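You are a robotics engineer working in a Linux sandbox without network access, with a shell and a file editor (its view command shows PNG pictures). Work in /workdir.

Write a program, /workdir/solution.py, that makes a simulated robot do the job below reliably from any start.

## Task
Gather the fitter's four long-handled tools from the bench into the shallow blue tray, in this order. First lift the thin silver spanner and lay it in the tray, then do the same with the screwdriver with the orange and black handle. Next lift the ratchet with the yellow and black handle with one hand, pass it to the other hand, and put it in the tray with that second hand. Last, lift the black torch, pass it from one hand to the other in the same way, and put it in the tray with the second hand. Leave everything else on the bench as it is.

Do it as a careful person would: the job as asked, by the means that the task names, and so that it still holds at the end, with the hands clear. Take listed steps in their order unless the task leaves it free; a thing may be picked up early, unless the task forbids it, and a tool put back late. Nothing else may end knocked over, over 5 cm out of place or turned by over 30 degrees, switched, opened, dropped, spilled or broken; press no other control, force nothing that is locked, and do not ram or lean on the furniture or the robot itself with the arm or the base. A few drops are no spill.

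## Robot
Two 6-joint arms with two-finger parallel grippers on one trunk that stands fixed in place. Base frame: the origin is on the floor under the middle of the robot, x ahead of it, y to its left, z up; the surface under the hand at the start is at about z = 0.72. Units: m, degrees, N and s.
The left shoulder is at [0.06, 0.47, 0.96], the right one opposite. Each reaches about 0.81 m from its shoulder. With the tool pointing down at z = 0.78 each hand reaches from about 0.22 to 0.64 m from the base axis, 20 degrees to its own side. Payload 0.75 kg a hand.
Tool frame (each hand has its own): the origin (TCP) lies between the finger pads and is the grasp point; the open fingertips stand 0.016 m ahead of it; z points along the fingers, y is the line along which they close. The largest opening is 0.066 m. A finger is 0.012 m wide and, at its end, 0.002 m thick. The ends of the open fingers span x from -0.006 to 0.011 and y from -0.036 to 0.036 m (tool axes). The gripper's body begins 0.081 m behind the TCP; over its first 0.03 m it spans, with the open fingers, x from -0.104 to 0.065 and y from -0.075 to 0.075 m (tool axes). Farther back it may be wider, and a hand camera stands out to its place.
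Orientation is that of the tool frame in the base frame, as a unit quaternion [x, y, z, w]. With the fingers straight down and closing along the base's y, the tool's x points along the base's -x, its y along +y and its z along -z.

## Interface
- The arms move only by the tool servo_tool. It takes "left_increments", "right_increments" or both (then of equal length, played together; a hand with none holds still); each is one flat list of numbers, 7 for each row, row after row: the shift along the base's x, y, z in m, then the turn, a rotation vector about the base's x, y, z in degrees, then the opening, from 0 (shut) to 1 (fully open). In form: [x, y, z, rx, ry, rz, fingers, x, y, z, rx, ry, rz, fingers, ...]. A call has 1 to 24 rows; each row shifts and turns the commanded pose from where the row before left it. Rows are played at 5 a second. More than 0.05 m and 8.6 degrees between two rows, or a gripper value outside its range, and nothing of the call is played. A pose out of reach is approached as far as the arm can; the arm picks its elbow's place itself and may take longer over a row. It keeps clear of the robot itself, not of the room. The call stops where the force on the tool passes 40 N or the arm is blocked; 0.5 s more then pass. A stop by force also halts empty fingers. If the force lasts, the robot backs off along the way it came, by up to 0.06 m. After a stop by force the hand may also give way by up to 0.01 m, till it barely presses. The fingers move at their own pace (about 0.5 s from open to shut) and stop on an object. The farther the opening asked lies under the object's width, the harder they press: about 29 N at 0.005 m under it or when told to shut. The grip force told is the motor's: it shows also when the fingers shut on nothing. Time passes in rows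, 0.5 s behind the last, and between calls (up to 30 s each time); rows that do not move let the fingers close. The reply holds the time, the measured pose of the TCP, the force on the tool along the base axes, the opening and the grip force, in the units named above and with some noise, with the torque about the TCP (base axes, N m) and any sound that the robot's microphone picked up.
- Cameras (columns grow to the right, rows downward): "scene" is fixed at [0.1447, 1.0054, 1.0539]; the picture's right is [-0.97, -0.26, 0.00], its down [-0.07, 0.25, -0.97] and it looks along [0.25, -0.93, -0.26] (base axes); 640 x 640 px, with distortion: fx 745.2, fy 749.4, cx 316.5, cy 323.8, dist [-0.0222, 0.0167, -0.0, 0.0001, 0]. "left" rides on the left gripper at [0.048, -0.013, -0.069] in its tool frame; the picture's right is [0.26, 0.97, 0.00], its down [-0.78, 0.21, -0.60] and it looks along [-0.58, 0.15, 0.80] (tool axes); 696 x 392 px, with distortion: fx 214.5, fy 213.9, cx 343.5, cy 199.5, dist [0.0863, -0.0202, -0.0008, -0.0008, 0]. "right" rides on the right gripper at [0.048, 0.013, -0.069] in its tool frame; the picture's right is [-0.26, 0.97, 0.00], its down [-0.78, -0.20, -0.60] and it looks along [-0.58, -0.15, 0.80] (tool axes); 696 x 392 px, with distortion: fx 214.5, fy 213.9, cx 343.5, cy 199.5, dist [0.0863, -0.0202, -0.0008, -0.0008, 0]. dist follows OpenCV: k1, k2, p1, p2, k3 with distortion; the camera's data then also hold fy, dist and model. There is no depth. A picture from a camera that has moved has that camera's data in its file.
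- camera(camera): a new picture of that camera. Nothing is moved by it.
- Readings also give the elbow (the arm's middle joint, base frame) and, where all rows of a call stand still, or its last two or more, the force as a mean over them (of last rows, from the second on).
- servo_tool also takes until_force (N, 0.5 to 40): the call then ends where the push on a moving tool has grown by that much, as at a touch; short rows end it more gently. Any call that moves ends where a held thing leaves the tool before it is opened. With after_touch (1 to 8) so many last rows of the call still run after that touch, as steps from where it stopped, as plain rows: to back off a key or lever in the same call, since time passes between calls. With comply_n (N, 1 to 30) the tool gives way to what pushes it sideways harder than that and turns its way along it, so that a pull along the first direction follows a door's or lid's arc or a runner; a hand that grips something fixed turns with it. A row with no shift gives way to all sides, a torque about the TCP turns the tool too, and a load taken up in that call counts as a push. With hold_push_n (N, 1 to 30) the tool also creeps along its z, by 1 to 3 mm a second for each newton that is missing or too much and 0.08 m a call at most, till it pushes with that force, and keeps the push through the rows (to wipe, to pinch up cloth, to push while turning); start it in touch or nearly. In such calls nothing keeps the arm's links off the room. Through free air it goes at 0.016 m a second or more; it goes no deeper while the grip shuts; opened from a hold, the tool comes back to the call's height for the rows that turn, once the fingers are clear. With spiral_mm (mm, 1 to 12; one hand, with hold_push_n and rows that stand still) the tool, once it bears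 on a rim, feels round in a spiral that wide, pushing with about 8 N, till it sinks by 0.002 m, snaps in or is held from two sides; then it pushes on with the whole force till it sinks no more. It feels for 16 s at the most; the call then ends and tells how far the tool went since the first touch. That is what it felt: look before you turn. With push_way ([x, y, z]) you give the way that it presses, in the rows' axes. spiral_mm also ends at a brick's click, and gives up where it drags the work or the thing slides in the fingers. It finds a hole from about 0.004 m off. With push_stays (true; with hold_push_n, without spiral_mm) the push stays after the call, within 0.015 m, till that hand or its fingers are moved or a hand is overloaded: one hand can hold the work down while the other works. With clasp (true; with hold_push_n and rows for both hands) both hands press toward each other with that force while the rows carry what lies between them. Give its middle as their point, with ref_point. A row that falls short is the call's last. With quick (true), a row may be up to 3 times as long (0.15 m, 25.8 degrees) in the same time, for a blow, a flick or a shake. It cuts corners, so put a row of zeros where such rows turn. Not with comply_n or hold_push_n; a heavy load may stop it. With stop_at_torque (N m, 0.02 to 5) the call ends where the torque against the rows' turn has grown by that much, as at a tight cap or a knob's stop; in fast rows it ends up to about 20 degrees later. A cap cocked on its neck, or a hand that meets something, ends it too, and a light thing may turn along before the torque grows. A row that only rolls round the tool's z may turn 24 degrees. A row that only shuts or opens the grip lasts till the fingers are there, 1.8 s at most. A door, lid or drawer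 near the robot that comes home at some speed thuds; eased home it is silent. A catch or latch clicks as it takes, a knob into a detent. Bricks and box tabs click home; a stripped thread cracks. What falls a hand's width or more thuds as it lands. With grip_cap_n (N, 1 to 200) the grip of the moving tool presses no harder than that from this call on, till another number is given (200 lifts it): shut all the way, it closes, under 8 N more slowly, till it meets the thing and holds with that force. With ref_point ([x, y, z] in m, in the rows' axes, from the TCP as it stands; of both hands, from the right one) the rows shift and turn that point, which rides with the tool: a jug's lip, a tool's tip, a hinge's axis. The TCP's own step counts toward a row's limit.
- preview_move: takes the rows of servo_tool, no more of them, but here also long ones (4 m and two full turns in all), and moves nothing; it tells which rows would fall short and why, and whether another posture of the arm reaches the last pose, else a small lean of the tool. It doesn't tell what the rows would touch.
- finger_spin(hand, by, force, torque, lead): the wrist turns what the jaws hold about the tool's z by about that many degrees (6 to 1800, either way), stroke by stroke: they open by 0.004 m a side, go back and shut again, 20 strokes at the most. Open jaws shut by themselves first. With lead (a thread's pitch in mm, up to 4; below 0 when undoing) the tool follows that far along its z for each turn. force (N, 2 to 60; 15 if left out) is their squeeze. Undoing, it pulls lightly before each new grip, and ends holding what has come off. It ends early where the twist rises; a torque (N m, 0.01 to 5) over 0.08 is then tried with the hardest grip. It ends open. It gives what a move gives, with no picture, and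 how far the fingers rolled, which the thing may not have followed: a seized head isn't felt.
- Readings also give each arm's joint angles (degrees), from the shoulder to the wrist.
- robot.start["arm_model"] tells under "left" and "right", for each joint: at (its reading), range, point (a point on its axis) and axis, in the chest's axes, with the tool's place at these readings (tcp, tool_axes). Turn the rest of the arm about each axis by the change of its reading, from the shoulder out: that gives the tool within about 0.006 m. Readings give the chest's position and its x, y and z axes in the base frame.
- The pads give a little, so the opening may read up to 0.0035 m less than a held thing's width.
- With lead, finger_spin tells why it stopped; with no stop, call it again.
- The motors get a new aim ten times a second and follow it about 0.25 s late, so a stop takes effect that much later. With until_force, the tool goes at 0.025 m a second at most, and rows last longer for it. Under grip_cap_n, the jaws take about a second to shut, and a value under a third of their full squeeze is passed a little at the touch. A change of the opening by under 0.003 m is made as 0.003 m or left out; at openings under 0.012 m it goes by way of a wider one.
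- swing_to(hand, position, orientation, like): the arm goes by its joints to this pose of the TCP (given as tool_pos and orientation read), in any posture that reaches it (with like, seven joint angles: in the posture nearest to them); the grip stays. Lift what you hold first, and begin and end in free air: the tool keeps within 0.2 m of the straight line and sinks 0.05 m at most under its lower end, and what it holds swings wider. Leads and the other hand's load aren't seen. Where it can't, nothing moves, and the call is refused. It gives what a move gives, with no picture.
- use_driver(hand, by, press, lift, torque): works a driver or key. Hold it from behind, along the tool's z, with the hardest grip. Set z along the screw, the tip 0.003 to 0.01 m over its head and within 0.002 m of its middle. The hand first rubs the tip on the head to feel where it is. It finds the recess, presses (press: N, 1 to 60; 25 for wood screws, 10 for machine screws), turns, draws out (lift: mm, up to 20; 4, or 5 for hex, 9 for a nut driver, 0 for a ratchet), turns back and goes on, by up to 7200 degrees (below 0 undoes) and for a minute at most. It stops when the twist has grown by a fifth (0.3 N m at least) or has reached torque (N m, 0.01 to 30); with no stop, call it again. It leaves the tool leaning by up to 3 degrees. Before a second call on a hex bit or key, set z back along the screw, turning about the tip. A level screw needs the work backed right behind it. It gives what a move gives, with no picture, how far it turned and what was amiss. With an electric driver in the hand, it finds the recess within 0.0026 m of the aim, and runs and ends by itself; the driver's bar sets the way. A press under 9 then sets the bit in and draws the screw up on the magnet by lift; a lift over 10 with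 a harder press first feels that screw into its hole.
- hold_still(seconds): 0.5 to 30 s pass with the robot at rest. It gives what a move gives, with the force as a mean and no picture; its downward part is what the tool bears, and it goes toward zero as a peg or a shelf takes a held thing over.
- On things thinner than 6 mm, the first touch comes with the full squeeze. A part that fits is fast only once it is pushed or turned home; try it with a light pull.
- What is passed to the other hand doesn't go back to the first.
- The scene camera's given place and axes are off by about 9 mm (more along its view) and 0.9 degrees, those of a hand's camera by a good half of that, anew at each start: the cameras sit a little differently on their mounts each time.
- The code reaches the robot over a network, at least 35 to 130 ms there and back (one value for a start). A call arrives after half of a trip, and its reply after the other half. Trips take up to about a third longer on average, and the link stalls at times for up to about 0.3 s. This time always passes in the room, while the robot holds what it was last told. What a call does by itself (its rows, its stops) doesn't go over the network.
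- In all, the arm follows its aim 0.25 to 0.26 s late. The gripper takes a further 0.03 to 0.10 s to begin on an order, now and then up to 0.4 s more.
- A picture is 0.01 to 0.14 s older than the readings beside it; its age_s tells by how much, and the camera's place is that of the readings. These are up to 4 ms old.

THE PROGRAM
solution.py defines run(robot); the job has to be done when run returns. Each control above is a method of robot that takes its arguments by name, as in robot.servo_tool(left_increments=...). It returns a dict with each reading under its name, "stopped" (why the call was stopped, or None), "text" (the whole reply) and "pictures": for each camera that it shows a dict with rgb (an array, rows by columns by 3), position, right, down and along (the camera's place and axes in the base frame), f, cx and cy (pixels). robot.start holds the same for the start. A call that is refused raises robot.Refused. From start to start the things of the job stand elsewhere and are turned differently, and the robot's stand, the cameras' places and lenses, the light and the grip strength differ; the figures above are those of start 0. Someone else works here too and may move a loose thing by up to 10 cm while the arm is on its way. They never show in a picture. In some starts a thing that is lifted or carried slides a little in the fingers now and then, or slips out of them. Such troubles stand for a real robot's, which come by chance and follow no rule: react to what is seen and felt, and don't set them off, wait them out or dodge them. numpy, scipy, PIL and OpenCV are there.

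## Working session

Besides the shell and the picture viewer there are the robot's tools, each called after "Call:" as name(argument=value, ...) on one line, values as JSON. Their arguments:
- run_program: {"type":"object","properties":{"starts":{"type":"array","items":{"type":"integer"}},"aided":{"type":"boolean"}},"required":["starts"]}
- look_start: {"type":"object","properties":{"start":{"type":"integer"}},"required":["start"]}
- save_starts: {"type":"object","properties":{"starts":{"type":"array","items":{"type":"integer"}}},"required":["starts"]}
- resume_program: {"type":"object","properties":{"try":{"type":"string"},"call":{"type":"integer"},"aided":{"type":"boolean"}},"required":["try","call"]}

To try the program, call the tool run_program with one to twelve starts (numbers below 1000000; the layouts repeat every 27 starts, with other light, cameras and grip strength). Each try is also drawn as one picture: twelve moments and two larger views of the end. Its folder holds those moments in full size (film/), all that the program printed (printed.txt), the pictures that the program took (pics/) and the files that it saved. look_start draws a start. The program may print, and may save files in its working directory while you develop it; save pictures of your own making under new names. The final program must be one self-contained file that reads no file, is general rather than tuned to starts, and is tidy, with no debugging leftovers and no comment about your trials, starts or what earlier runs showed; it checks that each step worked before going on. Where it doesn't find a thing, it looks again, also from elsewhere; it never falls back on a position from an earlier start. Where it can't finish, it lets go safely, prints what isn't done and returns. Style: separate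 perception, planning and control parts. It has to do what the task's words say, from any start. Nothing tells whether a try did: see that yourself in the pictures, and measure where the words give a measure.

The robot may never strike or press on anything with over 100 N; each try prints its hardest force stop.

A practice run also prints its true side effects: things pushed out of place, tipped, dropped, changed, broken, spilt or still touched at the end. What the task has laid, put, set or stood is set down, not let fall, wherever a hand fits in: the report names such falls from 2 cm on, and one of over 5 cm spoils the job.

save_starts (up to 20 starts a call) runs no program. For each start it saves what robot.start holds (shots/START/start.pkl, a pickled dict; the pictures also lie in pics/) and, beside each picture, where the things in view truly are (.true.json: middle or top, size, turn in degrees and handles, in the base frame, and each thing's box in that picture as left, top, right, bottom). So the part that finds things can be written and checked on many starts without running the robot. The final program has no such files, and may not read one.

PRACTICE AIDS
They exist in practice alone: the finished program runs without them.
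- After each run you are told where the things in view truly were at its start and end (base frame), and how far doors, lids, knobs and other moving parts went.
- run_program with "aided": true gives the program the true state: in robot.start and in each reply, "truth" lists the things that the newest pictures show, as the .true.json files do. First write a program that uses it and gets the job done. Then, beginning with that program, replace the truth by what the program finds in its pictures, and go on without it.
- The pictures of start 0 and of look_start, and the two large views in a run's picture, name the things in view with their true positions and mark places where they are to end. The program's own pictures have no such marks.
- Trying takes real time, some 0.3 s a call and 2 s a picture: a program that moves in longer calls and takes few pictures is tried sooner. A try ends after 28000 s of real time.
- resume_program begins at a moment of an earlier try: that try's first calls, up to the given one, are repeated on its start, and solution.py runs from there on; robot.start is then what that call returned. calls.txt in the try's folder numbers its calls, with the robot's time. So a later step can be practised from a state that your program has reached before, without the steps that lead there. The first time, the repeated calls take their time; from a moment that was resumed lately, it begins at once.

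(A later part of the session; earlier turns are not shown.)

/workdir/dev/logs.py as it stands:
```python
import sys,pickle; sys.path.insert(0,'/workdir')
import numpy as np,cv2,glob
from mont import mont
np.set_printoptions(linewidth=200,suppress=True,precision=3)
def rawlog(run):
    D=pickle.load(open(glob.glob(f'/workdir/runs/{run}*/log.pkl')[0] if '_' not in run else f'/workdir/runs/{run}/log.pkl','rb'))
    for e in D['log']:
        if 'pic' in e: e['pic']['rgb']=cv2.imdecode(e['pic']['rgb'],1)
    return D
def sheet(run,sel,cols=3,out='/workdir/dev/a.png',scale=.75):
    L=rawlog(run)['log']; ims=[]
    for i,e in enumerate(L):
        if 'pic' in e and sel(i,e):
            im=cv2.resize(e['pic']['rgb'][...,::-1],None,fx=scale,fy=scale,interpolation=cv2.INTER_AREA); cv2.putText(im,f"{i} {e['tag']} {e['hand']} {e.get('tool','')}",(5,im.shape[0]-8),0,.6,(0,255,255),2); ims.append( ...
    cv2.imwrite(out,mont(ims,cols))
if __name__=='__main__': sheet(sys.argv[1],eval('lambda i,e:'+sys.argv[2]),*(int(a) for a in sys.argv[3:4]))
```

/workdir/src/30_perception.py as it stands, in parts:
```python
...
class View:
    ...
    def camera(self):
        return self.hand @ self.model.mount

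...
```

Call:
run_program(starts=[200,201,202,203,204,205], aided=false)

```text
start 200: the program ran to its end; ended at 342 s after 177 calls; force stops 0; side effects: none; picture: runs/025_start200/film.png
truly, at the start (base frame, m): spanner middle [0.345, -0.309, 0.724], turned -10.0 degrees; work tray top [0.358, -0.038, 0.722], turned 159.0 degrees; cross screwdriver middle [0.38, 0.336, 0.735], turned 0.0 degrees; ratchet middle [0.419, 0.207, 0.736], turned -47.0 degrees; work tray middle [0.358, -0.038, 0.731], turned 159.0 degrees; torch middle [0.414, 0.58, 0.742], turned -162.0 degrees; rubber stamp middle [0.53, 0.426, 0.759], turned -80.0 degrees; cleaner spray bottle trigger middle [0.504, -0.197, 0.9], turned to -0.0 degrees (shut 0.0, open 20.0); metal sleeve middle [0.56, 0.306, 0.755], turned -90.0 degrees; cleaner spray bottle middle [0.52, -0.224, 0.832], turned -60.0 degrees; marker pen middle [0.655, 0.5, 0.729], turned -96.0 degrees; red-taped reject bush middle [0.58, -0.06, 0.756], turned -90.0 degrees; grooved bush middle [0.6, 0.06, 0.756], turned -90.0 degrees
truly, at the end (base frame, m): spanner middle [0.334, -0.04, 0.728], turned -18.0 degrees; work tray top [0.358, -0.036, 0.722], turned 159.0 degrees; cross screwdriver middle [0.367, -0.025, 0.739], turned -14.0 degrees; ratchet middle [0.369, 0.008, 0.737], turned 162.0 degrees; work tray middle [0.358, -0.036, 0.731], turned 159.0 degrees; torch middle [0.367, -0.078, 0.739], turned 157.0 degrees; oil bottle cap middle [0.53, -0.394, 0.897], turned -90.0 degrees; cleaner spray bottle trigger middle [0.504, -0.197, 0.9], turned to -0.0 degrees (shut 0.0, open 20.0); way oil bottle middle [0.53, -0.394, 0.811], turned -90.0 degrees; cleaner spray bottle middle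 [0.52, -0.224, 0.832], turned -60.0 degrees; rubber stamp middle [0.53, 0.426, 0.759], turned -80.0 degrees; metal sleeve middle [0.56, 0.306, 0.755], turned -90.0 degrees
truly, parts that move: cleaner spray bottle trigger turns from 0 (shut) to 20 (open) degrees: -0 at the start, -0 to -0 on the way, -0 at the end; gauge plunger slides from 0 (shut) to 14 (open) mm: -0 at the start, -0 to -0 on the way, -0 at the end; parts scale tare button slides from 0 (shut) to 2 (open) mm: -0 at the start, -0 to -0 on the way, -0 at the end; press ram slides from 0 (shut) to 19 (open) mm: 0 at the start, 0 to 0 on the way, 0 at the end; press lever turns from 0 (shut) to 58 (open) degrees: -0 at the start, -0 to -0 on the way, -0 at the end
All four lie in the tray.

start 201: the program ran to its end; ended at 373 s after 190 calls; force stops 0; side effects: none; picture: runs/025_start201/film.png
truly, at the start (base frame, m): spanner middle [0.311, -0.256, 0.724], turned -166.0 degrees; work tray top [0.372, -0.019, 0.722], turned 179.0 degrees; cross screwdriver middle [0.283, 0.361, 0.735], turned 176.0 degrees; ratchet middle [0.492, 0.187, 0.736], turned -11.0 degrees; work tray middle [0.372, -0.019, 0.731], turned 179.0 degrees; torch middle [0.293, 0.585, 0.742], turned 103.0 degrees; cleaner spray bottle trigger middle [0.504, -0.208, 0.9], turned to -0.0 degrees (shut 0.0, open 20.0); metal sleeve middle [0.56, 0.295, 0.755], turned -90.0 degrees; rubber stamp middle [0.53, 0.415, 0.759], turned -80.0 degrees; red-taped reject bush middle [0.58, -0.01, 0.756], turned -90.0 degrees; cleaner spray bottle middle [0.52, -0.235, 0.832], turned -60.0 degrees; grooved bush middle [0.6, 0.11, 0.756], turned -90.0 degrees
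truly, at the end (base frame, m): spanner middle [0.353, -0.028, 0.728], turned 2.0 degrees; work tray top [0.372, -0.019, 0.722], turned 179.0 degrees; cross screwdriver middle [0.38, -0.01, 0.739], turned -1.0 degrees; ratchet middle [0.362, 0.034, 0.736], turned -180.0 degrees; work tray middle [0.372, -0.019, 0.731], turned 179.0 degrees; torch middle [0.4, -0.057, 0.739], turned 177.0 degrees; oil bottle cap middle [0.53, -0.405, 0.897], turned -90.0 degrees; cleaner spray bottle trigger middle [0.504, -0.208, 0.9], turned to -0.0 degrees (shut 0.0, open 20.0); way oil bottle middle [0.53, -0.405, 0.811], turned -90.0 degrees; cleaner spray bottle middle [0.52, -0.235, 0.832], turned -60.0 degrees; rubber stamp middle [0.53, 0.415, 0.759], turned -80.0 degrees; metal sleeve middle [0.56, 0.295, 0.755], turned -90.0 degrees
truly, parts that move: cleaner spray bottle trigger turns from 0 (shut) to 20 (open) degrees: -0 at the start, -0 to -0 on the way, -0 at the end; gauge plunger slides from 0 (shut) to 14 (open) mm: -0 at the start, -0 to -0 on the way, -0 at the end; parts scale tare button slides from 0 (shut) to 2 (open) mm: -0 at the start, -0 to -0 on the way, -0 at the end; press ram slides from 0 (shut) to 19 (open) mm: 0 at the start, 0 to 0 on the way, 0 at the end; press lever turns from 0 (shut) to 58 (open) degrees: -0 at the start, -0 to -0 on the way, -0 at the end
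The screwdriver: it has been moved.
All four lie in the tray.

start 202: the program ran to its end; ended at 366 s after 184 calls; force stops 0; side effects: none; picture: runs/025_start202/film.png
truly, at the start (base frame, m): spanner middle [0.292, -0.258, 0.724], turned -155.0 degrees; work tray top [0.358, -0.001, 0.722], turned 177.0 degrees; cross screwdriver middle [0.477, 0.3, 0.735], turned 0.0 degrees; ratchet middle [0.426, 0.176, 0.736], turned 39.0 degrees; work tray middle [0.358, -0.001, 0.731], turned 177.0 degrees; torch middle [0.458, 0.386, 0.742], turned -159.0 degrees; rubber stamp middle [0.627, 0.39, 0.759], turned -80.0 degrees; cleaner spray bottle trigger middle [0.601, -0.233, 0.9], turned to -0.0 degrees (shut 0.0, open 20.0); metal sleeve middle [0.657, 0.27, 0.755], turned -90.0 degrees; red-taped reject bush middle [0.63, 0.04, 0.756], turned -90.0 degrees; grooved bush middle [0.65, 0.16, 0.756], turned -90.0 degrees; cleaner spray bottle middle [0.617, -0.26, 0.832], turned -60.0 degrees
truly, at the end (base frame, m): spanner middle [0.377, -0.013, 0.728], turned 177.0 degrees; work tray top [0.359, 0.002, 0.722], turned 176.0 degrees; cross screwdriver middle [0.353, 0.018, 0.739], turned 178.0 degrees; ratchet middle [0.355, 0.051, 0.736], turned 178.0 degrees; work tray middle [0.359, 0.002, 0.731], turned 176.0 degrees; torch middle [0.333, -0.042, 0.739], turned -4.0 degrees; oil bottle cap middle [0.627, -0.43, 0.897], turned -90.0 degrees; cleaner spray bottle trigger middle [0.601, -0.233, 0.9], turned to -0.0 degrees (shut 0.0, open 20.0); way oil bottle middle [0.627, -0.43, 0.811], turned -90.0 degrees; cleaner spray bottle middle [0.617, -0.26, 0.832], turned -60.0 degrees; rubber stamp middle [0.627, 0.39, 0.759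], turned -80.0 degrees
truly, parts that move: cleaner spray bottle trigger turns from 0 (shut) to 20 (open) degrees: -0 at the start, -0 to -0 on the way, -0 at the end; gauge plunger slides from 0 (shut) to 14 (open) mm: -0 at the start, -0 to -0 on the way, -0 at the end; press lever turns from 0 (shut) to 58 (open) degrees: -0 at the start, -0 to -0 on the way, -0 at the end; press ram slides from 0 (shut) to 19 (open) mm: 0 at the start, 0 to 0 on the way, 0 at the end; right bench drawer slides from 0 (shut) to 340 (open) mm: 0 at the start, 0 to 0 on the way, 0 at the end; parts scale tare button slides from 0 (shut) to 2 (open) mm: -0 at the start, -0 to -0 on the way, -0 at the end; left bench drawer slides from 0 (shut) to 340 (open) mm: 0 at the start, 0 to 0 on the way, 0 at the end
All four lie in the tray.

start 203: the program ran to its end; ended at 410 s after 202 calls; force stops 0; side effects: none; picture: runs/025_start203/film.png
truly, at the start (base frame, m): spanner middle [0.418, -0.45, 0.724], turned 85.0 degrees; work tray top [0.314, -0.166, 0.722], turned 111.0 degrees; cross screwdriver middle [0.456, 0.376, 0.735], turned 111.0 degrees; ratchet middle [0.397, 0.177, 0.736], turned -171.0 degrees; work tray middle [0.314, -0.166, 0.731], turned 111.0 degrees; torch middle [0.33, 0.458, 0.742], turned 76.0 degrees; cleaner spray bottle trigger middle [0.52, -0.283, 0.9], turned to -0.0 degrees (shut 0.0, open 20.0); metal sleeve middle [0.576, 0.22, 0.755], turned -90.0 degrees; rubber stamp middle [0.546, 0.34, 0.759], turned -80.0 degrees; grooved bush middle [0.65, 0.11, 0.756], turned -90.0 degrees; cleaner spray bottle middle [0.536, -0.31, 0.832], turned -60.0 degrees; red-taped reject bush middle [0.63, -0.01, 0.756], turned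 -90.0 degrees; oil bottle cap middle [0.546, -0.48, 0.897], turned -90.0 degrees
truly, at the end (base frame, m): spanner middle [0.304, -0.192, 0.728], turned -69.0 degrees; work tray top [0.314, -0.165, 0.722], turned 111.0 degrees; cross screwdriver middle [0.353, -0.155, 0.732], turned 113.0 degrees; ratchet middle [0.268, -0.17, 0.736], turned -68.0 degrees; work tray middle [0.314, -0.165, 0.731], turned 111.0 degrees; torch middle [0.31, -0.127, 0.739], turned 112.0 degrees; cleaner spray bottle trigger middle [0.52, -0.283, 0.9], turned to -0.0 degrees (shut 0.0, open 20.0); oil bottle cap middle [0.546, -0.48, 0.897], turned -90.0 degrees; cleaner spray bottle middle [0.536, -0.31, 0.832], turned -60.0 degrees; way oil bottle middle [0.546, -0.48, 0.811], turned -90.0 degrees; rubber stamp middle [0.546, 0.34, 0.759], turned -80.0 degrees; metal sleeve middle [0.576, 0.22, 0.755], turned -90.0 degrees
truly, parts that move: cleaner spray bottle trigger turns from 0 (shut) to 20 (open) degrees: -0 at the start, -0 to -0 on the way, -0 at the end; gauge plunger slides from 0 (shut) to 14 (open) mm: -0 at the start, -0 to -0 on the way, -0 at the end; press ram slides from 0 (shut) to 19 (open) mm: 0 at the start, 0 to 0 on the way, 0 at the end; press lever turns from 0 (shut) to 58 (open) degrees: -0 at the start, -0 to -0 on the way, -0 at the end; right bench drawer slides from 0 (shut) to 340 (open) mm: 0 at the start, 0 to 0 on the way, 0 at the end; parts scale tare button slides from 0 (shut) to 2 (open) mm: -0 at the start, -0 to -0 on the way, -0 at the end; left bench drawer slides from 0 (shut) to 340 (open) mm: 0 at the start, 0 to 0 on the way, 0 at the end
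All four lie in the tray.

start 204: the program ran to its end; ended at 445 s after 228 calls; force stops 0; side effects: none; picture: runs/025_start204/film.png
truly, at the start (base frame, m): spanner middle [0.324, -0.478, 0.724], turned -14.0 degrees; work tray top [0.3, -0.207, 0.722], turned 25.0 degrees; cross screwdriver middle [0.458, 0.246, 0.735], turned 86.0 degrees; ratchet middle [0.324, 0.128, 0.736], turned -77.0 degrees; work tray middle [0.3, -0.207, 0.731], turned 25.0 degrees; torch middle [0.363, 0.454, 0.742], turned 170.0 degrees; cleaner spray bottle trigger middle [0.504, -0.334, 0.9], turned to -0.0 degrees (shut 0.0, open 20.0); metal sleeve middle [0.56, 0.169, 0.755], turned -90.0 degrees; rubber stamp middle [0.53, 0.289, 0.759], turned -80.0 degrees; grooved bush middle [0.6, 0.11, 0.756], turned -90.0 degrees; cleaner spray bottle middle [0.52, -0.361, 0.832], turned -60.0 degrees; red-taped reject bush middle [0.58, -0.01, 0.756], turned -90.0 degrees; gauge plunger middle [0.775, -0.25, 0.901], slid to -0.0 (shut 0.0, open 0.014); way oil bottle middle [0.53, -0.531, 0.811], turned -90.0 degrees; parts scale tare button middle [0.704, -0.065, 0.739], slid to -0.0 (shut 0.0, open 0.002)
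truly, at the end (base frame, m): spanner middle [0.313, -0.162, 0.728], turned -152.0 degrees; work tray top [0.3, -0.195, 0.722], turned 24.0 degrees; cross screwdriver middle [0.3, -0.195, 0.732], turned -155.0 degrees; ratchet middle [0.283, -0.144, 0.736], turned -156.0 degrees; work tray middle [0.3, -0.195, 0.731], turned 24.0 degrees; torch middle [0.299, -0.243, 0.739], turned -156.0 degrees; cleaner spray bottle trigger middle [0.504, -0.334, 0.9], turned to -0.0 degrees (shut 0.0, open 20.0); oil bottle cap middle [0.53, -0.531, 0.897], turned -90.0 degrees; cleaner spray bottle middle [0.52, -0.361, 0.832], turned -60.0 degrees; way oil bottle middle [0.53, -0.531, 0.811], turned -90.0 degrees; rubber stamp middle [0.53, 0.289, 0.759], turned -80.0 degrees; metal sleeve middle [0.56, 0.169, 0.755], turned -90.0 degrees
truly, parts that move: cleaner spray bottle trigger turns from 0 (shut) to 20 (open) degrees: -0 at the start, -0 to -0 on the way, -0 at the end; gauge plunger slides from 0 (shut) to 14 (open) mm: -0 at the start, -0 to -0 on the way, -0 at the end; parts scale tare button slides from 0 (shut) to 2 (open) mm: -0 at the start, -0 to -0 on the way, -0 at the end; press ram slides from 0 (shut) to 19 (open) mm: 0 at the start, 0 to 0 on the way, 0 at the end; press lever turns from 0 (shut) to 58 (open) degrees: -0 at the start, -0 to -0 on the way, -0 at the end; right bench drawer slides from 0 (shut) to 340 (open) mm: 0 at the start, 0 to 0 on the way, 0 at the end
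The spanner: stopped in row 8 (right hand): the held thing left the tool.
The screwdriver: it has been moved.
All four lie in the tray.

start 205: the program ran to its end; ended at 414 s after 205 calls; force stops 0; side effects: spanner on the floor; work tray was pushed out of place; picture: runs/025_start205/film.png
truly, at the start (base frame, m): spanner middle [0.405, -0.291, 0.724], turned 11.0 degrees; work tray top [0.346, 0.024, 0.722], turned -146.0 degrees; cross screwdriver middle [0.381, 0.378, 0.735], turned 17.0 degrees; ratchet middle [0.504, 0.253, 0.736], turned -176.0 degrees; work tray middle [0.346, 0.024, 0.731], turned -146.0 degrees; torch middle [0.292, 0.558, 0.742], turned 169.0 degrees; cleaner spray bottle trigger middle [0.554, -0.155, 0.9], turned to -0.0 degrees (shut 0.0, open 20.0); cleaner spray bottle middle [0.57, -0.182, 0.832], turned -60.0 degrees; rubber stamp middle [0.58, 0.468, 0.759], turned -80.0 degrees; metal sleeve middle [0.61, 0.348, 0.755], turned -90.0 degrees; red-taped reject bush middle [0.63, -0.01, 0.756], turned -90.0 degrees; oil bottle cap middle [0.58, -0.352, 0.897], turned -90.0 degrees; grooved bush middle [0.65, 0.11, 0.756], turned -90.0 degrees; way oil bottle middle [0.58, -0.352, 0.811], turned -90.0 degrees; marker pen middle [0.705, 0.55, 0.729], turned -96.0 degrees
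truly, at the end (base frame, m): cross screwdriver middle [0.361, 0.034, 0.736], turned -138.0 degrees; ratchet middle [0.354, -0.032, 0.732], turned -147.0 degrees; torch middle [0.3, 0.046, 0.736], turned -148.0 degrees; oil bottle cap middle [0.58, -0.352, 0.897], turned -90.0 degrees; way oil bottle middle [0.58, -0.352, 0.811], turned -90.0 degrees; cleaner spray bottle trigger middle [0.554, -0.155, 0.9], turned to -0.0 degrees (shut 0.0, open 20.0); rubber stamp middle [0.58, 0.468, 0.759], turned -80.0 degrees; cleaner spray bottle middle [0.57, -0.182, 0.832], turned -60.0 degrees; metal sleeve middle [0.61, 0.348, 0.755], turned -90.0 degrees
truly, parts that move: cleaner spray bottle trigger turns from 0 (shut) to 20 (open) degrees: -0 at the start, -0 to -0 on the way, -0 at the end; gauge plunger slides from 0 (shut) to 14 (open) mm: -0 at the start, -0 to -0 on the way, -0 at the end; press ram slides from 0 (shut) to 19 (open) mm: 0 at the start, 0 to 0 on the way, 0 at the end; press lever turns from 0 (shut) to 58 (open) degrees: -0 at the start, -0 to -0 on the way, -0 at the end; right bench drawer slides from 0 (shut) to 340 (open) mm: 0 at the start, 0 to 0 on the way, 0 at the end; left bench drawer slides from 0 (shut) to 340 (open) mm: 0 at the start, 0 to 0 on the way, 0 at the end; parts scale tare button slides from 0 (shut) to 2 (open) mm: -0 at the start, -0 to -0 on the way, -0 at the end
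The screwdriver: it has been moved.
All four lie in the tray.
```

View /workdir/runs/025_start205/film.png

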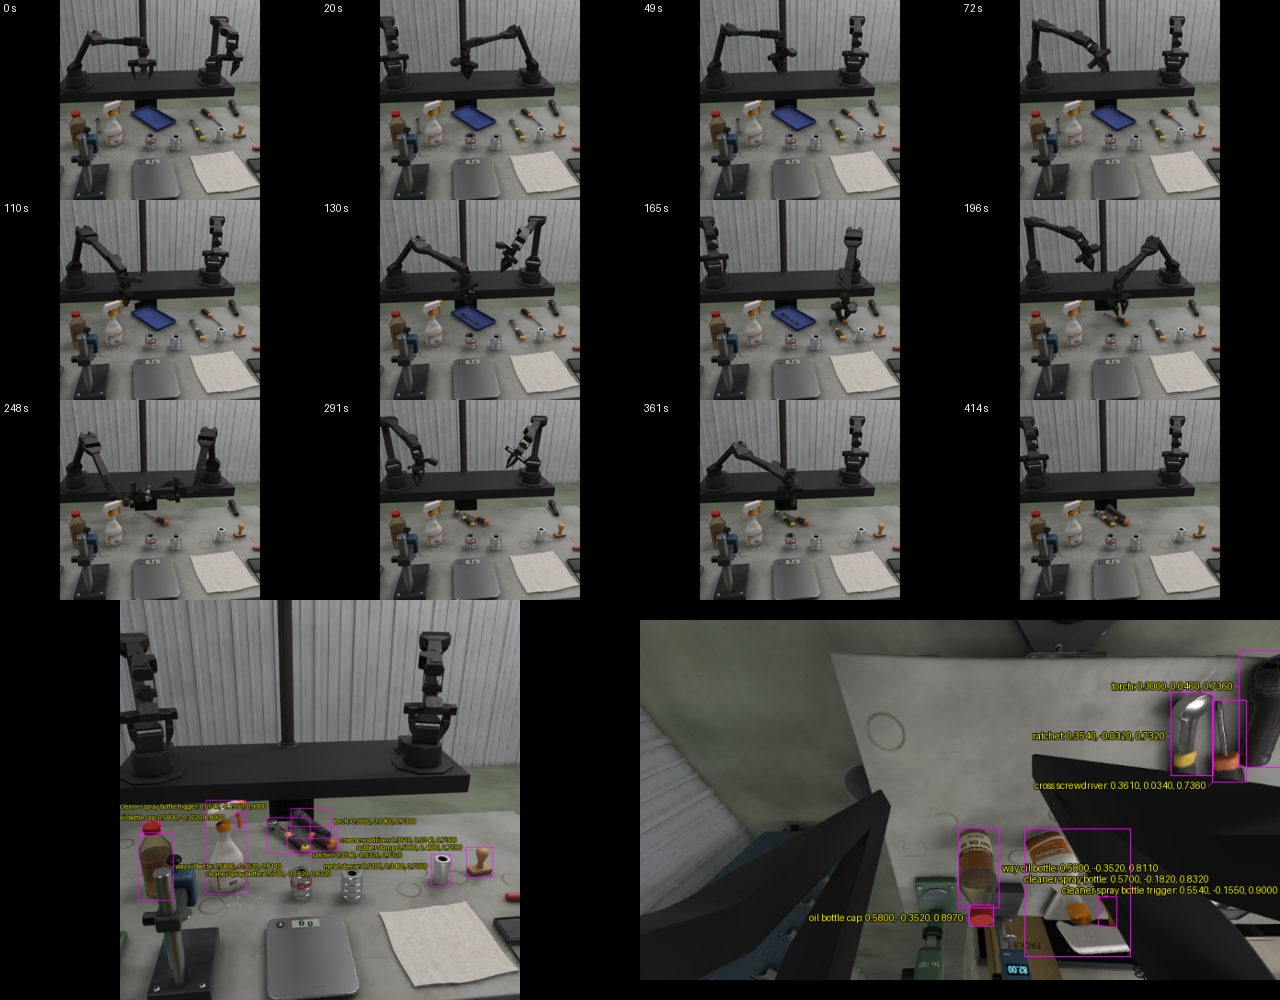

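```bash
cd /workdir/runs/025_start205 && ls . film pics | head -120; cat printed.txt; cut -c1-200 calls.txt | head -5; cat ../../dev/calls.py
```

```text
.:
calls.txt
film
film.png
pics
printed.txt
solution.py

film:
00_0s.png
01_20s.png
02_49s.png
03_72s.png
04_110s.png
05_130s.png
06_165s.png
07_196s.png
08_248s.png
09_291s.png
10_361s.png
11_414s.png

pics:
000_left.json
000_left.png
000_right.json
000_right.png
000_scene.json
000_scene.png
002_left.json
002_left.png
003_right.json
003_right.png
005_left.json
005_left.png
006_right.json
006_right.png
009_left.json
009_left.png
010_right.json
010_right.png
012_left.json
012_left.png
013_right.json
013_right.png
015_left.json
015_left.png
016_right.json
016_right.png
019_left.json
019_left.png
020_right.json
020_right.png
024_left.json
024_left.png
026_left.json
026_left.png
030_left.json
030_left.png
034_left.json
034_left.png
037_left.json
037_left.png
041_right.json
041_right.png
043_right.json
043_right.png
046_right.json
046_right.png
050_right.json
050_right.png
053_right.json
053_right.png
057_right.json
057_right.png
059_right.json
059_right.png
065_right.json
065_right.png
075_left.json
075_left.png
089_left.json
089_left.png
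092_left.json
092_left.png
094_left.json
094_left.png
100_left.json
100_left.png
102_left.json
102_left.png
104_left.json
104_left.png
107_left.json
107_left.png
118_right.json
118_right.png
121_right.json
121_right.png
123_right.json
123_right.png
135_left.json
135_left.png
137_left.json
137_left.png
139_left.json
139_left.png
142_left.json
142_left.png
150_right.json
150_right.png
166_left.json
166_left.png
168_left.json
168_left.png
171_left.json
171_left.png
184_left.json
184_left.png
188_left.json
The screwdriver: it has been moved.
All four lie in the tray.
1 2.4 s servo_tool
2 2.5 s camera
3 2.5 s camera
4 4.5 s servo_tool
5 4.6 s camera
from logs import *
from solution import *
def show(run,a=0,b=9999):
    D=rawlog(run); M={h:ArmModel(h,D['start']) for h in HANDS}
    for h in HANDS: M[h].offsets=D['models'][h][0]; M[h].mount=Pose(*D['models'][h][1:])
    for i,e in enumerate(D['log']):
        if not a<=i<b: continue
        r=e['reading']
        if e['tag']!='call': print(i,'   pic',e['tag'],e['hand']); continue
        for h in HANDS:
            k=e['kw'].get(h+'_increments')
            if k is None: continue
            k=np.reshape(k,(-1,7)); P=M[h].true_pose(joints_of(h,r),Pose(r[h+'_tool_pos'],quaternion_matrix(r[h+'_orientation'])))
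            print(i,round(r['time'],1),[w for w in e['where'] if w not in('play','f','run')][-2:],h[0],len(k),'d',(k[:,:3].sum(0)*1000).round().astype(int),k[:,3:6].sum(0).round(1),'p',(P.p*1000).round(1),'F',np.round(r[h+'_force']).astype(int),'o',r[h+'_opening'],'q',(joints_of(h,r)/DEG).round().astype(int),(r['stopped'] or '')[:150])
if __name__=='__main__': show(sys.argv[1],*map(int,sys.argv[2:]))
```

```bash
cd /workdir/runs/025_start205 && sed -n 84,125p calls.txt | tr '\n' ';'; python3 - <<'P'
import cv2,numpy as np
n=['089_left','092_left','094_left','100_left','102_left','104_left','107_left','118_right','121_right','123_right']
im=[cv2.putText(cv2.imread(f'pics/{a}.png'),a,(5,20),0,0.7,(0,255,255),2) for a in n]
cv2.imwrite('/workdir/dev/a.png',np.vstack([np.hstack(im[i:i+2]) for i in range(0,10,2)]))
cv2.imwrite('/workdir/dev/b.png',np.hstack([cv2.imread('film/06_165s.png'),cv2.imread('film/07_196s.png')]))
P
```

```text
84 161.1 s camera;85 162.7 s servo_tool;86 163.9 s servo_tool;87 163.9 s camera;88 165.4 s servo_tool;89 167.6 s servo_tool;90 173.2 s servo_tool;91 175.0 s servo_tool;92 176.7 s servo_tool;93 177.6 s servo_tool;94 178.8 s servo_tool;95 182.4 s servo_tool;96 182.5 s camera;97 185.6 s servo_tool;98 185.7 s camera;99 189.6 s servo_tool;100 189.7 s camera;101 191.2 s servo_tool;102 192.4 s servo_tool;103 193.2 s servo_tool;104 194.5 s servo_tool;105 196.3 s servo_tool;106 197.7 s servo_tool;107 200.2 s servo_tool;108 205.6 s servo_tool;109 209.2 s servo_tool;110 209.3 s camera;111 212.9 s servo_tool;112 212.9 s camera;113 215.2 s servo_tool;114 215.2 s camera;115 216.7 s servo_tool;116 218.1 s servo_tool;117 218.2 s camera;118 219.6 s servo_tool;119 221.8 s servo_tool;120 227.7 s servo_tool;121 230.4 s servo_tool;122 233.6 s servo_tool;123 233.7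 s camera;124 239.4 s servo_tool;125 240.8 s servo_tool;
```

View /workdir/dev/a.png

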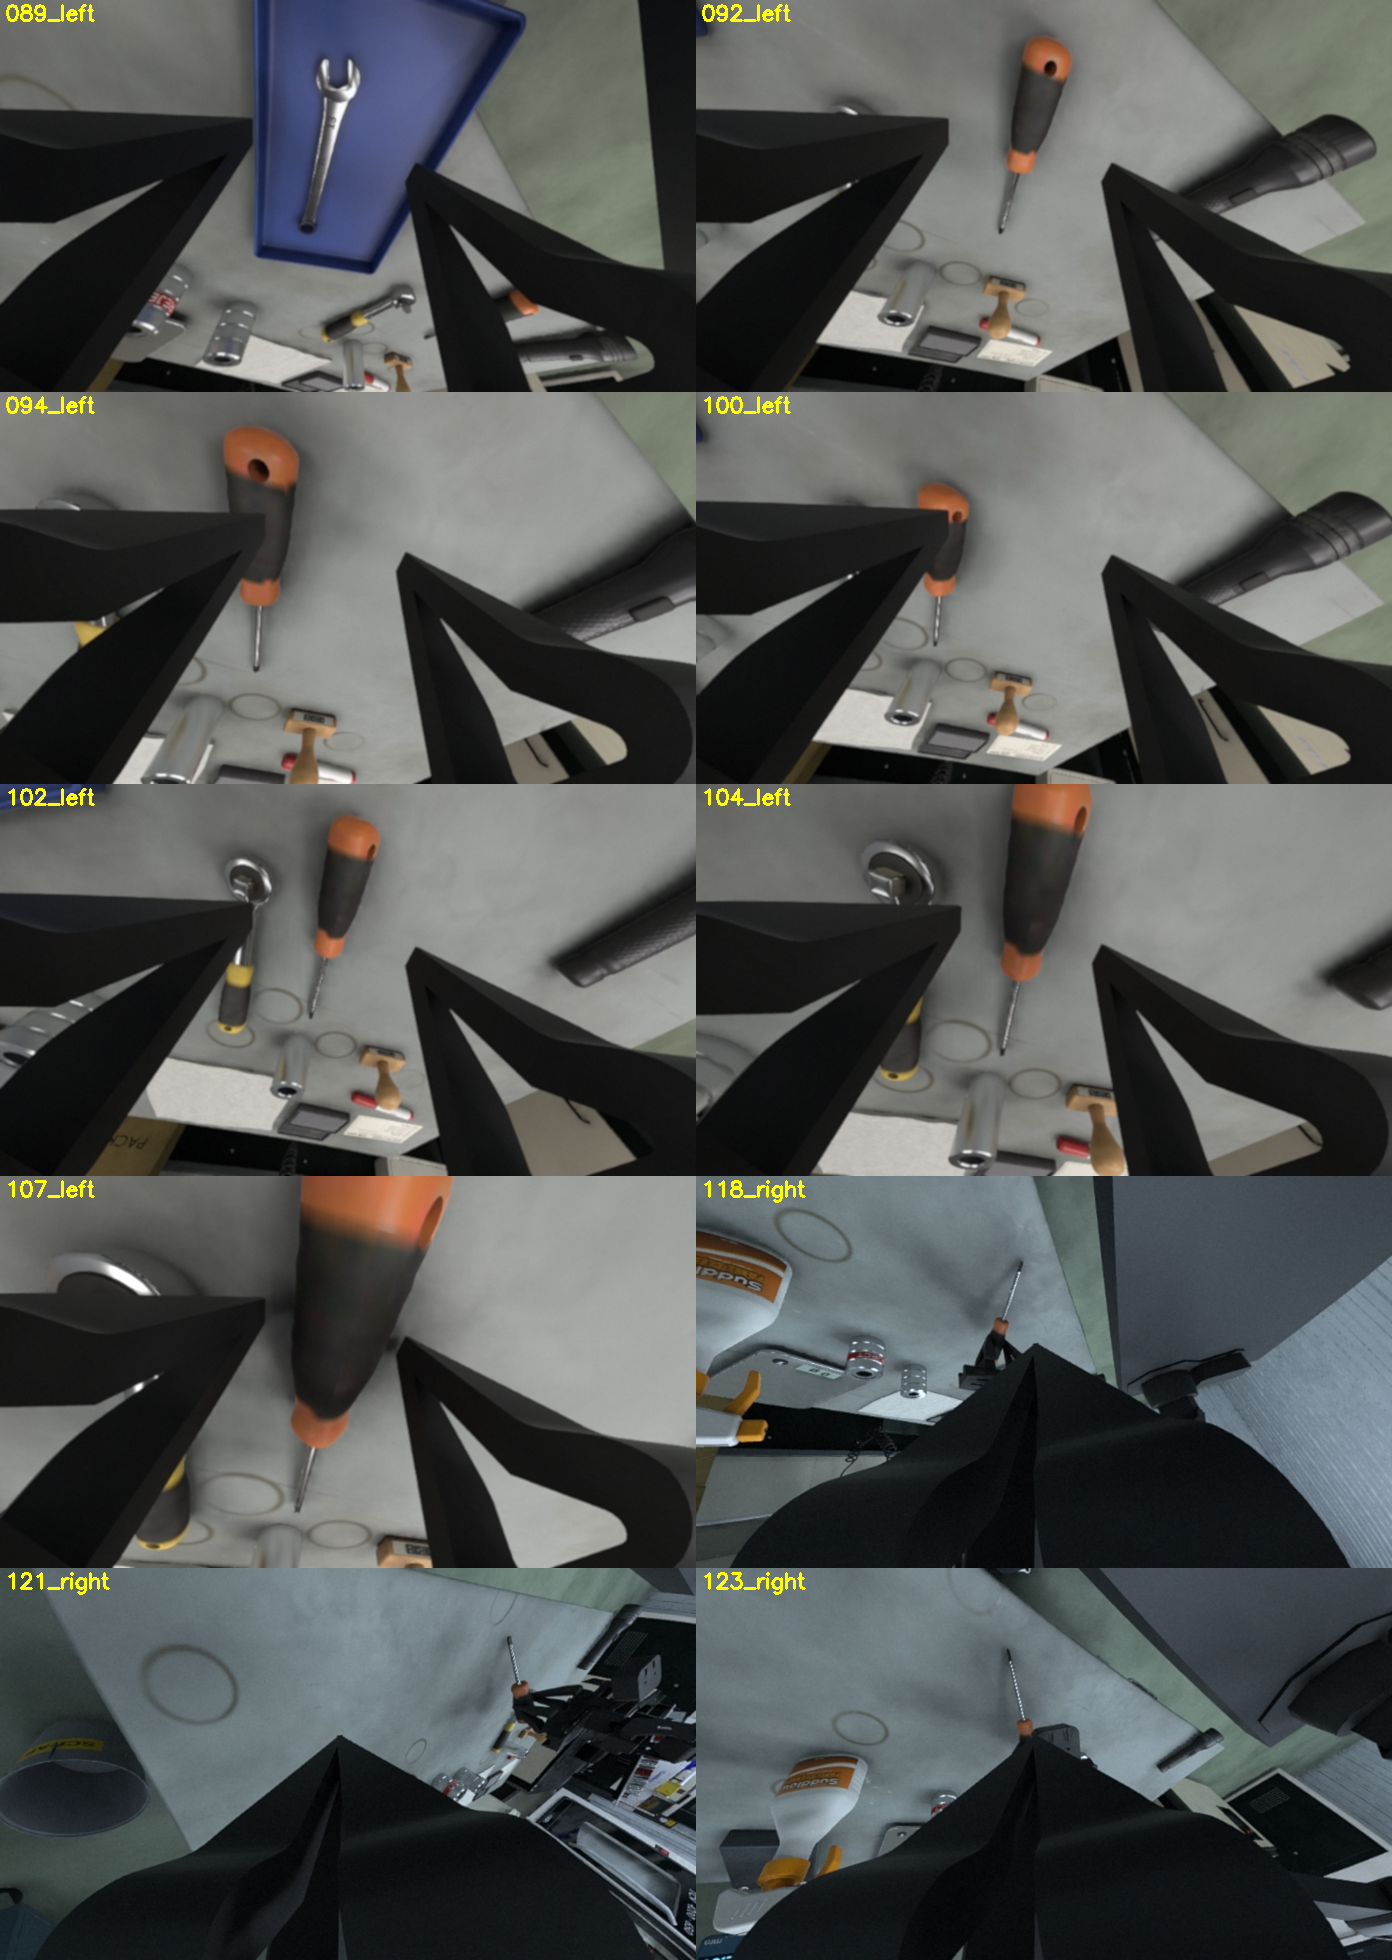

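View /workdir/dev/b.png

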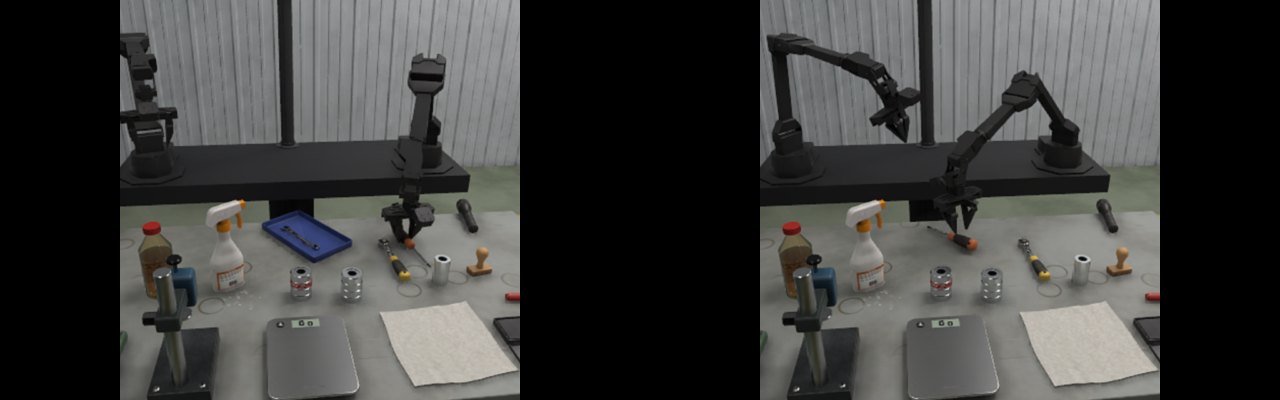

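```bash
cd /workdir && cat > solution.py <<'P'
def run(robot):
    s = robot.start
    print({k: s[k] for k in s if k.startswith('left') or k in ('time','stopped')})
    print(s['text'][:600])
    for cam in ('scene','left','right'):
        r = robot.camera(camera=cam)
        for t in r.get('truth', []):
            if any(w in str(t.get('name')) for w in ('tray','spanner','screwdriver')): print(cam, t)
P
```

```text
(no output)
```

Call:
resume_program(try="025_start205", call=90, aided=true)

```text
start 205: the program ran to its end; ended at 173 s after 3 calls; force stops 0; side effects: work tray was pushed out of place; screwdriver is still touched; picture: runs/026_start205/film.png
truly, at the start (base frame, m): spanner middle [0.405, -0.291, 0.724], turned 11.0 degrees; work tray top [0.346, 0.024, 0.722], turned -146.0 degrees; cross screwdriver middle [0.381, 0.378, 0.735], turned 17.0 degrees; ratchet middle [0.504, 0.253, 0.736], turned -176.0 degrees; work tray middle [0.346, 0.024, 0.731], turned -146.0 degrees; torch middle [0.292, 0.558, 0.742], turned 169.0 degrees; cleaner spray bottle trigger middle [0.554, -0.155, 0.9], turned to -0.0 degrees (shut 0.0, open 20.0); cleaner spray bottle middle [0.57, -0.182, 0.832], turned -60.0 degrees; rubber stamp middle [0.58, 0.468, 0.759], turned -80.0 degrees; metal sleeve middle [0.61, 0.348, 0.755], turned -90.0 degrees; red-taped reject bush middle [0.63, -0.01, 0.756], turned -90.0 degrees; oil bottle cap middle [0.58, -0.352, 0.897], turned -90.0 degrees; grooved bush middle [0.65, 0.11, 0.756], turned -90.0 degrees; way oil bottle middle [0.58, -0.352, 0.811], turned -90.0 degrees; marker pen middle [0.705, 0.55, 0.729], turned -96.0 degrees
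truly, at the end (base frame, m): spanner middle [0.269, -0.079, 0.728], turned -146.0 degrees; work tray top [0.257, -0.06, 0.722], turned -146.0 degrees; cross screwdriver middle [0.388, 0.08, 0.802], turned -111.0 degrees; ratchet middle [0.504, 0.253, 0.736], turned -176.0 degrees; work tray middle [0.257, -0.06, 0.731], turned -146.0 degrees; torch middle [0.292, 0.558, 0.742], turned 169.0 degrees; grooved bush middle [0.65, 0.11, 0.756], turned -90.0 degrees; red-taped reject bush middle [0.63, -0.01, 0.756], turned -90.0 degrees; cleaner spray bottle trigger middle [0.554, -0.155, 0.9], turned to -0.0 degrees (shut 0.0, open 20.0); oil bottle cap middle [0.58, -0.352, 0.897], turned -90.0 degrees; metal sleeve middle [0.61, 0.348, 0.755], turned -90.0 degrees; cleaner spray bottle middle [0.57, -0.182, 0.832], turned -60.0 degrees; way oil bottle middle [0.58, -0.352, 0.811], turned -90.0 degrees; right bench drawer middle [0.395, -0.207, 0.594], slid to 0.0 (shut 0.0, open 0.34); parts scale tare button middle [0.754, -0.065, 0.739], slid to -0.0 (shut 0.0, open 0.002); rubber stamp middle [0.58, 0.468, 0.759], turned -80.0 degrees
truly, parts that move: cleaner spray bottle trigger turns from 0 (shut) to 20 (open) degrees: -0 at the start, -0 to -0 on the way, -0 at the end; gauge plunger slides from 0 (shut) to 14 (open) mm: -0 at the start, -0 to -0 on the way, -0 at the end; parts scale tare button slides from 0 (shut) to 2 (open) mm: -0 at the start, -0 to -0 on the way, -0 at the end; right bench drawer slides from 0 (shut) to 340 (open) mm: 0 at the start, 0 to 0 on the way, 0 at the end
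nts allow a turn about the tool's z of": [100.0, -240.0]}
time: 173.2
left_tool_pos: [0.3989, 0.1068, 0.8465]
left_orientation: [0.866, 0.5, 0.029, -0.014]
left_force: [-13.2, 15.7, -0.7]
left_moment: [-0.2, -0.25, 0.06]
left_opening: 0.0319
left_grip_force: 33.4
left_joint angles: [48.4, 36.2, 0.0, 77.7, -3.9, 67.1, -70.0]
left_elbow: [0.2089, 0.301, 1.1669]
right_tool_pos: [0.2715, -0.4003, 1.0006]
right_orientation: [-0.126, 0.992, -0.009, 0.007]
right_force: [3.9, 0.5, 0.0]
right_moment: [0.04, -0.07, 0.0]
right_opening: 0.0658
right_grip_force: 0.0
right_joint angles: [19.3, -25.2, 0.0, 126.1, -1.1, 78.6, 4.9]
right_elbow: [-0.0098, -0.494, 1.25
scene {'name': 'spanner', 'centre': [0.269, -0.079, 0.728], 'size': [0.174, 0.03, 0.009], 'yaw': -146.0, 'tilt': 1, 'foot_top_z': [0.722, 0.733], 'handles': [[0.268, -0.079, 0.728]]}
scene {'name': 'work tray', 'top': [0.257, -0.06, 0.722], 'size': [0.23, 0.12], 'yaw': -146.0}
scene {'name': 'cross screwdriver', 'centre': [0.388, 0.08, 0.802], 'size': [0.204, 0.034, 0.031], 'yaw': -111.0, 'tilt': 58, 'foot_top_z': [0.711, 0.893], 'handles': [[0.401, 0.116, 0.843]]}
scene {'name': 'work tray', 'centre': [0.257, -0.06, 0.731], 'size': [0.26, 0.15, 0.022], 'yaw': -146.0, 'tilt': 0, 'foot_top_z': [0.72, 0.742]}
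left {'name': 'spanner', 'centre': [0.269, -0.079, 0.728], 'size': [0.174, 0.03, 0.009], 'yaw': -146.0, 'tilt': 1, 'foot_top_z': [0.722, 0.733], 'handles': [[0.268, -0.079, 0.728]]}
left {'name': 'work tray', 'top': [0.257, -0.06, 0.722], 'size': [0.23, 0.12], 'yaw': -146.0}
left {'name': 'cross screwdriver', 'centre': [0.388, 0.08, 0.802], 'size': [0.204, 0.034, 0.031], 'yaw': -111.0, 'tilt': 58, 'foot_top_z': [0.711, 0.893], 'handles': [[0.401, 0.116, 0.843]]}
left {'name': 'work tray', 'centre': [0.257, -0.06, 0.731], 'size': [0.26, 0.15, 0.022], 'yaw': -146.0, 'tilt': 0, 'foot_top_z': [0.72, 0.742]}
right {'name': 'spanner', 'centre': [0.269, -0.079, 0.728], 'size': [0.174, 0.03, 0.009], 'yaw': -146.0, 'tilt': 1, 'foot_top_z': [0.722, 0.733], 'handles': [[0.268, -0.079, 0.728]]}
right {'name': 'work tray', 'top': [0.257, -0.06, 0.722], 'size': [0.23, 0.12], 'yaw': -146.0}
right {'name': 'cross screwdriver', 'centre': [0.388, 0.08, 0.802], 'size': [0.204, 0.034, 0.031], 'yaw': -111.0, 'tilt': 58, 'foot_top_z': [0.711, 0.893], 'handles': [[0.401, 0.116, 0.843]]}
right {'name': 'work tray', 'centre': [0.257, -0.06, 0.731], 'size': [0.26, 0.15, 0.022], 'yaw': -146.0, 'tilt': 0, 'foot_top_z': [0.72, 0.742]}
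```

Call:
resume_program(try="025_start205", call=89, aided=true)

```text
start 205: the program ran to its end; ended at 168 s after 3 calls; force stops 0; side effects: screwdriver is still touched; picture: runs/027_start205/film.png
truly, at the start (base frame, m): spanner middle [0.405, -0.291, 0.724], turned 11.0 degrees; work tray top [0.346, 0.024, 0.722], turned -146.0 degrees; cross screwdriver middle [0.381, 0.378, 0.735], turned 17.0 degrees; ratchet middle [0.504, 0.253, 0.736], turned -176.0 degrees; work tray middle [0.346, 0.024, 0.731], turned -146.0 degrees; torch middle [0.292, 0.558, 0.742], turned 169.0 degrees; cleaner spray bottle trigger middle [0.554, -0.155, 0.9], turned to -0.0 degrees (shut 0.0, open 20.0); cleaner spray bottle middle [0.57, -0.182, 0.832], turned -60.0 degrees; rubber stamp middle [0.58, 0.468, 0.759], turned -80.0 degrees; metal sleeve middle [0.61, 0.348, 0.755], turned -90.0 degrees; red-taped reject bush middle [0.63, -0.01, 0.756], turned -90.0 degrees; oil bottle cap middle [0.58, -0.352, 0.897], turned -90.0 degrees; grooved bush middle [0.65, 0.11, 0.756], turned -90.0 degrees; way oil bottle middle [0.58, -0.352, 0.811], turned -90.0 degrees; marker pen middle [0.705, 0.55, 0.729], turned -96.0 degrees
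truly, at the end (base frame, m): spanner middle [0.357, 0.005, 0.728], turned -146.0 degrees; work tray top [0.346, 0.024, 0.722], turned -146.0 degrees; cross screwdriver middle [0.45, 0.326, 0.839], turned 15.0 degrees; ratchet middle [0.504, 0.253, 0.736], turned -176.0 degrees; work tray middle [0.346, 0.024, 0.731], turned -146.0 degrees; torch middle [0.292, 0.558, 0.742], turned 169.0 degrees; metal sleeve middle [0.61, 0.348, 0.755], turned -90.0 degrees; rubber stamp middle [0.58, 0.468, 0.759], turned -80.0 degrees; oil bottle cap middle [0.58, -0.352, 0.897], turned -90.0 degrees; grooved bush middle [0.65, 0.11, 0.756], turned -90.0 degrees; way oil bottle middle [0.58, -0.352, 0.811], turned -90.0 degrees; cleaner spray bottle trigger middle [0.554, -0.155, 0.9], turned to -0.0 degrees (shut 0.0, open 20.0); marker pen middle [0.705, 0.55, 0.729], turned -96.0 degrees; red-taped reject bush middle [0.63, -0.01, 0.756], turned -90.0 degrees; cleaner spray bottle middle [0.57, -0.182, 0.832], turned -60.0 degrees; white wiper cloth middle [0.822, 0.278, 0.723], its own corners [[0.7, 0.38, 0.725], [0.718, 0.163, 0.723], [0.937, 0.18, 0.724], [0.92, 0.397, 0.723]], 100% lying open
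truly, parts that move: cleaner spray bottle trigger turns from 0 (shut) to 20 (open) degrees: -0 at the start, -0 to -0 on the way, -0 at the end; gauge plunger slides from 0 (shut) to 14 (open) mm: -0 at the start, -0 to -0 on the way, -0 at the end; parts scale tare button slides from 0 (shut) to 2 (open) mm: -0 at the start, -0 to -0 on the way, -0 at the end
], "left joints allow a turn about the tool's z of": [200.0, -140.0]}
time: 167.6
left_tool_pos: [0.4078, 0.3135, 0.8417]
left_orientation: [-0.062, 0.998, 0.02, -0.017]
left_force: [-1.2, -0.4, -11.7]
left_moment: [-0.16, -0.29, 0.04]
left_opening: 0.0308
left_grip_force: 33.2
left_joint angles: [24.8, 18.9, 0.0, 108.8, -1.4, 55.1, 32.7]
left_elbow: [0.1999, 0.405, 1.2239]
right_tool_pos: [0.2715, -0.4002, 1.0004]
right_orientation: [-0.126, 0.992, -0.008, 0.006]
right_force: [4.5, 0.8, -0.1]
right_moment: [0.05, -0.08, 0.0]
right_opening: 0.0658
right_grip_force: 0.0
right_joint angles: [19.3, -25.2, 0.0, 126.1, -1.1, 78.6, 4.9]
right_elbow: [-0.0098, -0.494, 
scene {'name': 'spanner', 'centre': [0.357, 0.005, 0.728], 'size': [0.174, 0.03, 0.009], 'yaw': -146.0, 'tilt': 1, 'foot_top_z': [0.722, 0.733], 'handles': [[0.356, 0.005, 0.728]]}
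scene {'name': 'work tray', 'top': [0.346, 0.024, 0.722], 'size': [0.23, 0.12], 'yaw': -146.0}
scene {'name': 'cross screwdriver', 'centre': [0.45, 0.326, 0.839], 'size': [0.204, 0.034, 0.031], 'yaw': 15.0, 'tilt': 42, 'foot_top_z': [0.813, 0.865], 'handles': [[0.396, 0.311, 0.841]]}
scene {'name': 'work tray', 'centre': [0.346, 0.024, 0.731], 'size': [0.26, 0.15, 0.022], 'yaw': -146.0, 'tilt': 0, 'foot_top_z': [0.72, 0.742]}
left {'name': 'spanner', 'centre': [0.357, 0.005, 0.728], 'size': [0.174, 0.03, 0.009], 'yaw': -146.0, 'tilt': 1, 'foot_top_z': [0.722, 0.733], 'handles': [[0.356, 0.005, 0.728]]}
left {'name': 'work tray', 'top': [0.346, 0.024, 0.722], 'size': [0.23, 0.12], 'yaw': -146.0}
left {'name': 'cross screwdriver', 'centre': [0.45, 0.326, 0.839], 'size': [0.204, 0.034, 0.031], 'yaw': 15.0, 'tilt': 42, 'foot_top_z': [0.813, 0.865], 'handles': [[0.396, 0.311, 0.841]]}
left {'name': 'work tray', 'centre': [0.346, 0.024, 0.731], 'size': [0.26, 0.15, 0.022], 'yaw': -146.0, 'tilt': 0, 'foot_top_z': [0.72, 0.742]}
right {'name': 'spanner', 'centre': [0.357, 0.005, 0.728], 'size': [0.174, 0.03, 0.009], 'yaw': -146.0, 'tilt': 1, 'foot_top_z': [0.722, 0.733], 'handles': [[0.356, 0.005, 0.728]]}
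right {'name': 'work tray', 'top': [0.346, 0.024, 0.722], 'size': [0.23, 0.12], 'yaw': -146.0}
right {'name': 'cross screwdriver', 'centre': [0.45, 0.326, 0.839], 'size': [0.204, 0.034, 0.031], 'yaw': 15.0, 'tilt': 42, 'foot_top_z': [0.813, 0.865], 'handles': [[0.396, 0.311, 0.841]]}
right {'name': 'work tray', 'centre': [0.346, 0.024, 0.731], 'size': [0.26, 0.15, 0.022], 'yaw': -146.0, 'tilt': 0, 'foot_top_z': [0.72, 0.742]}
```

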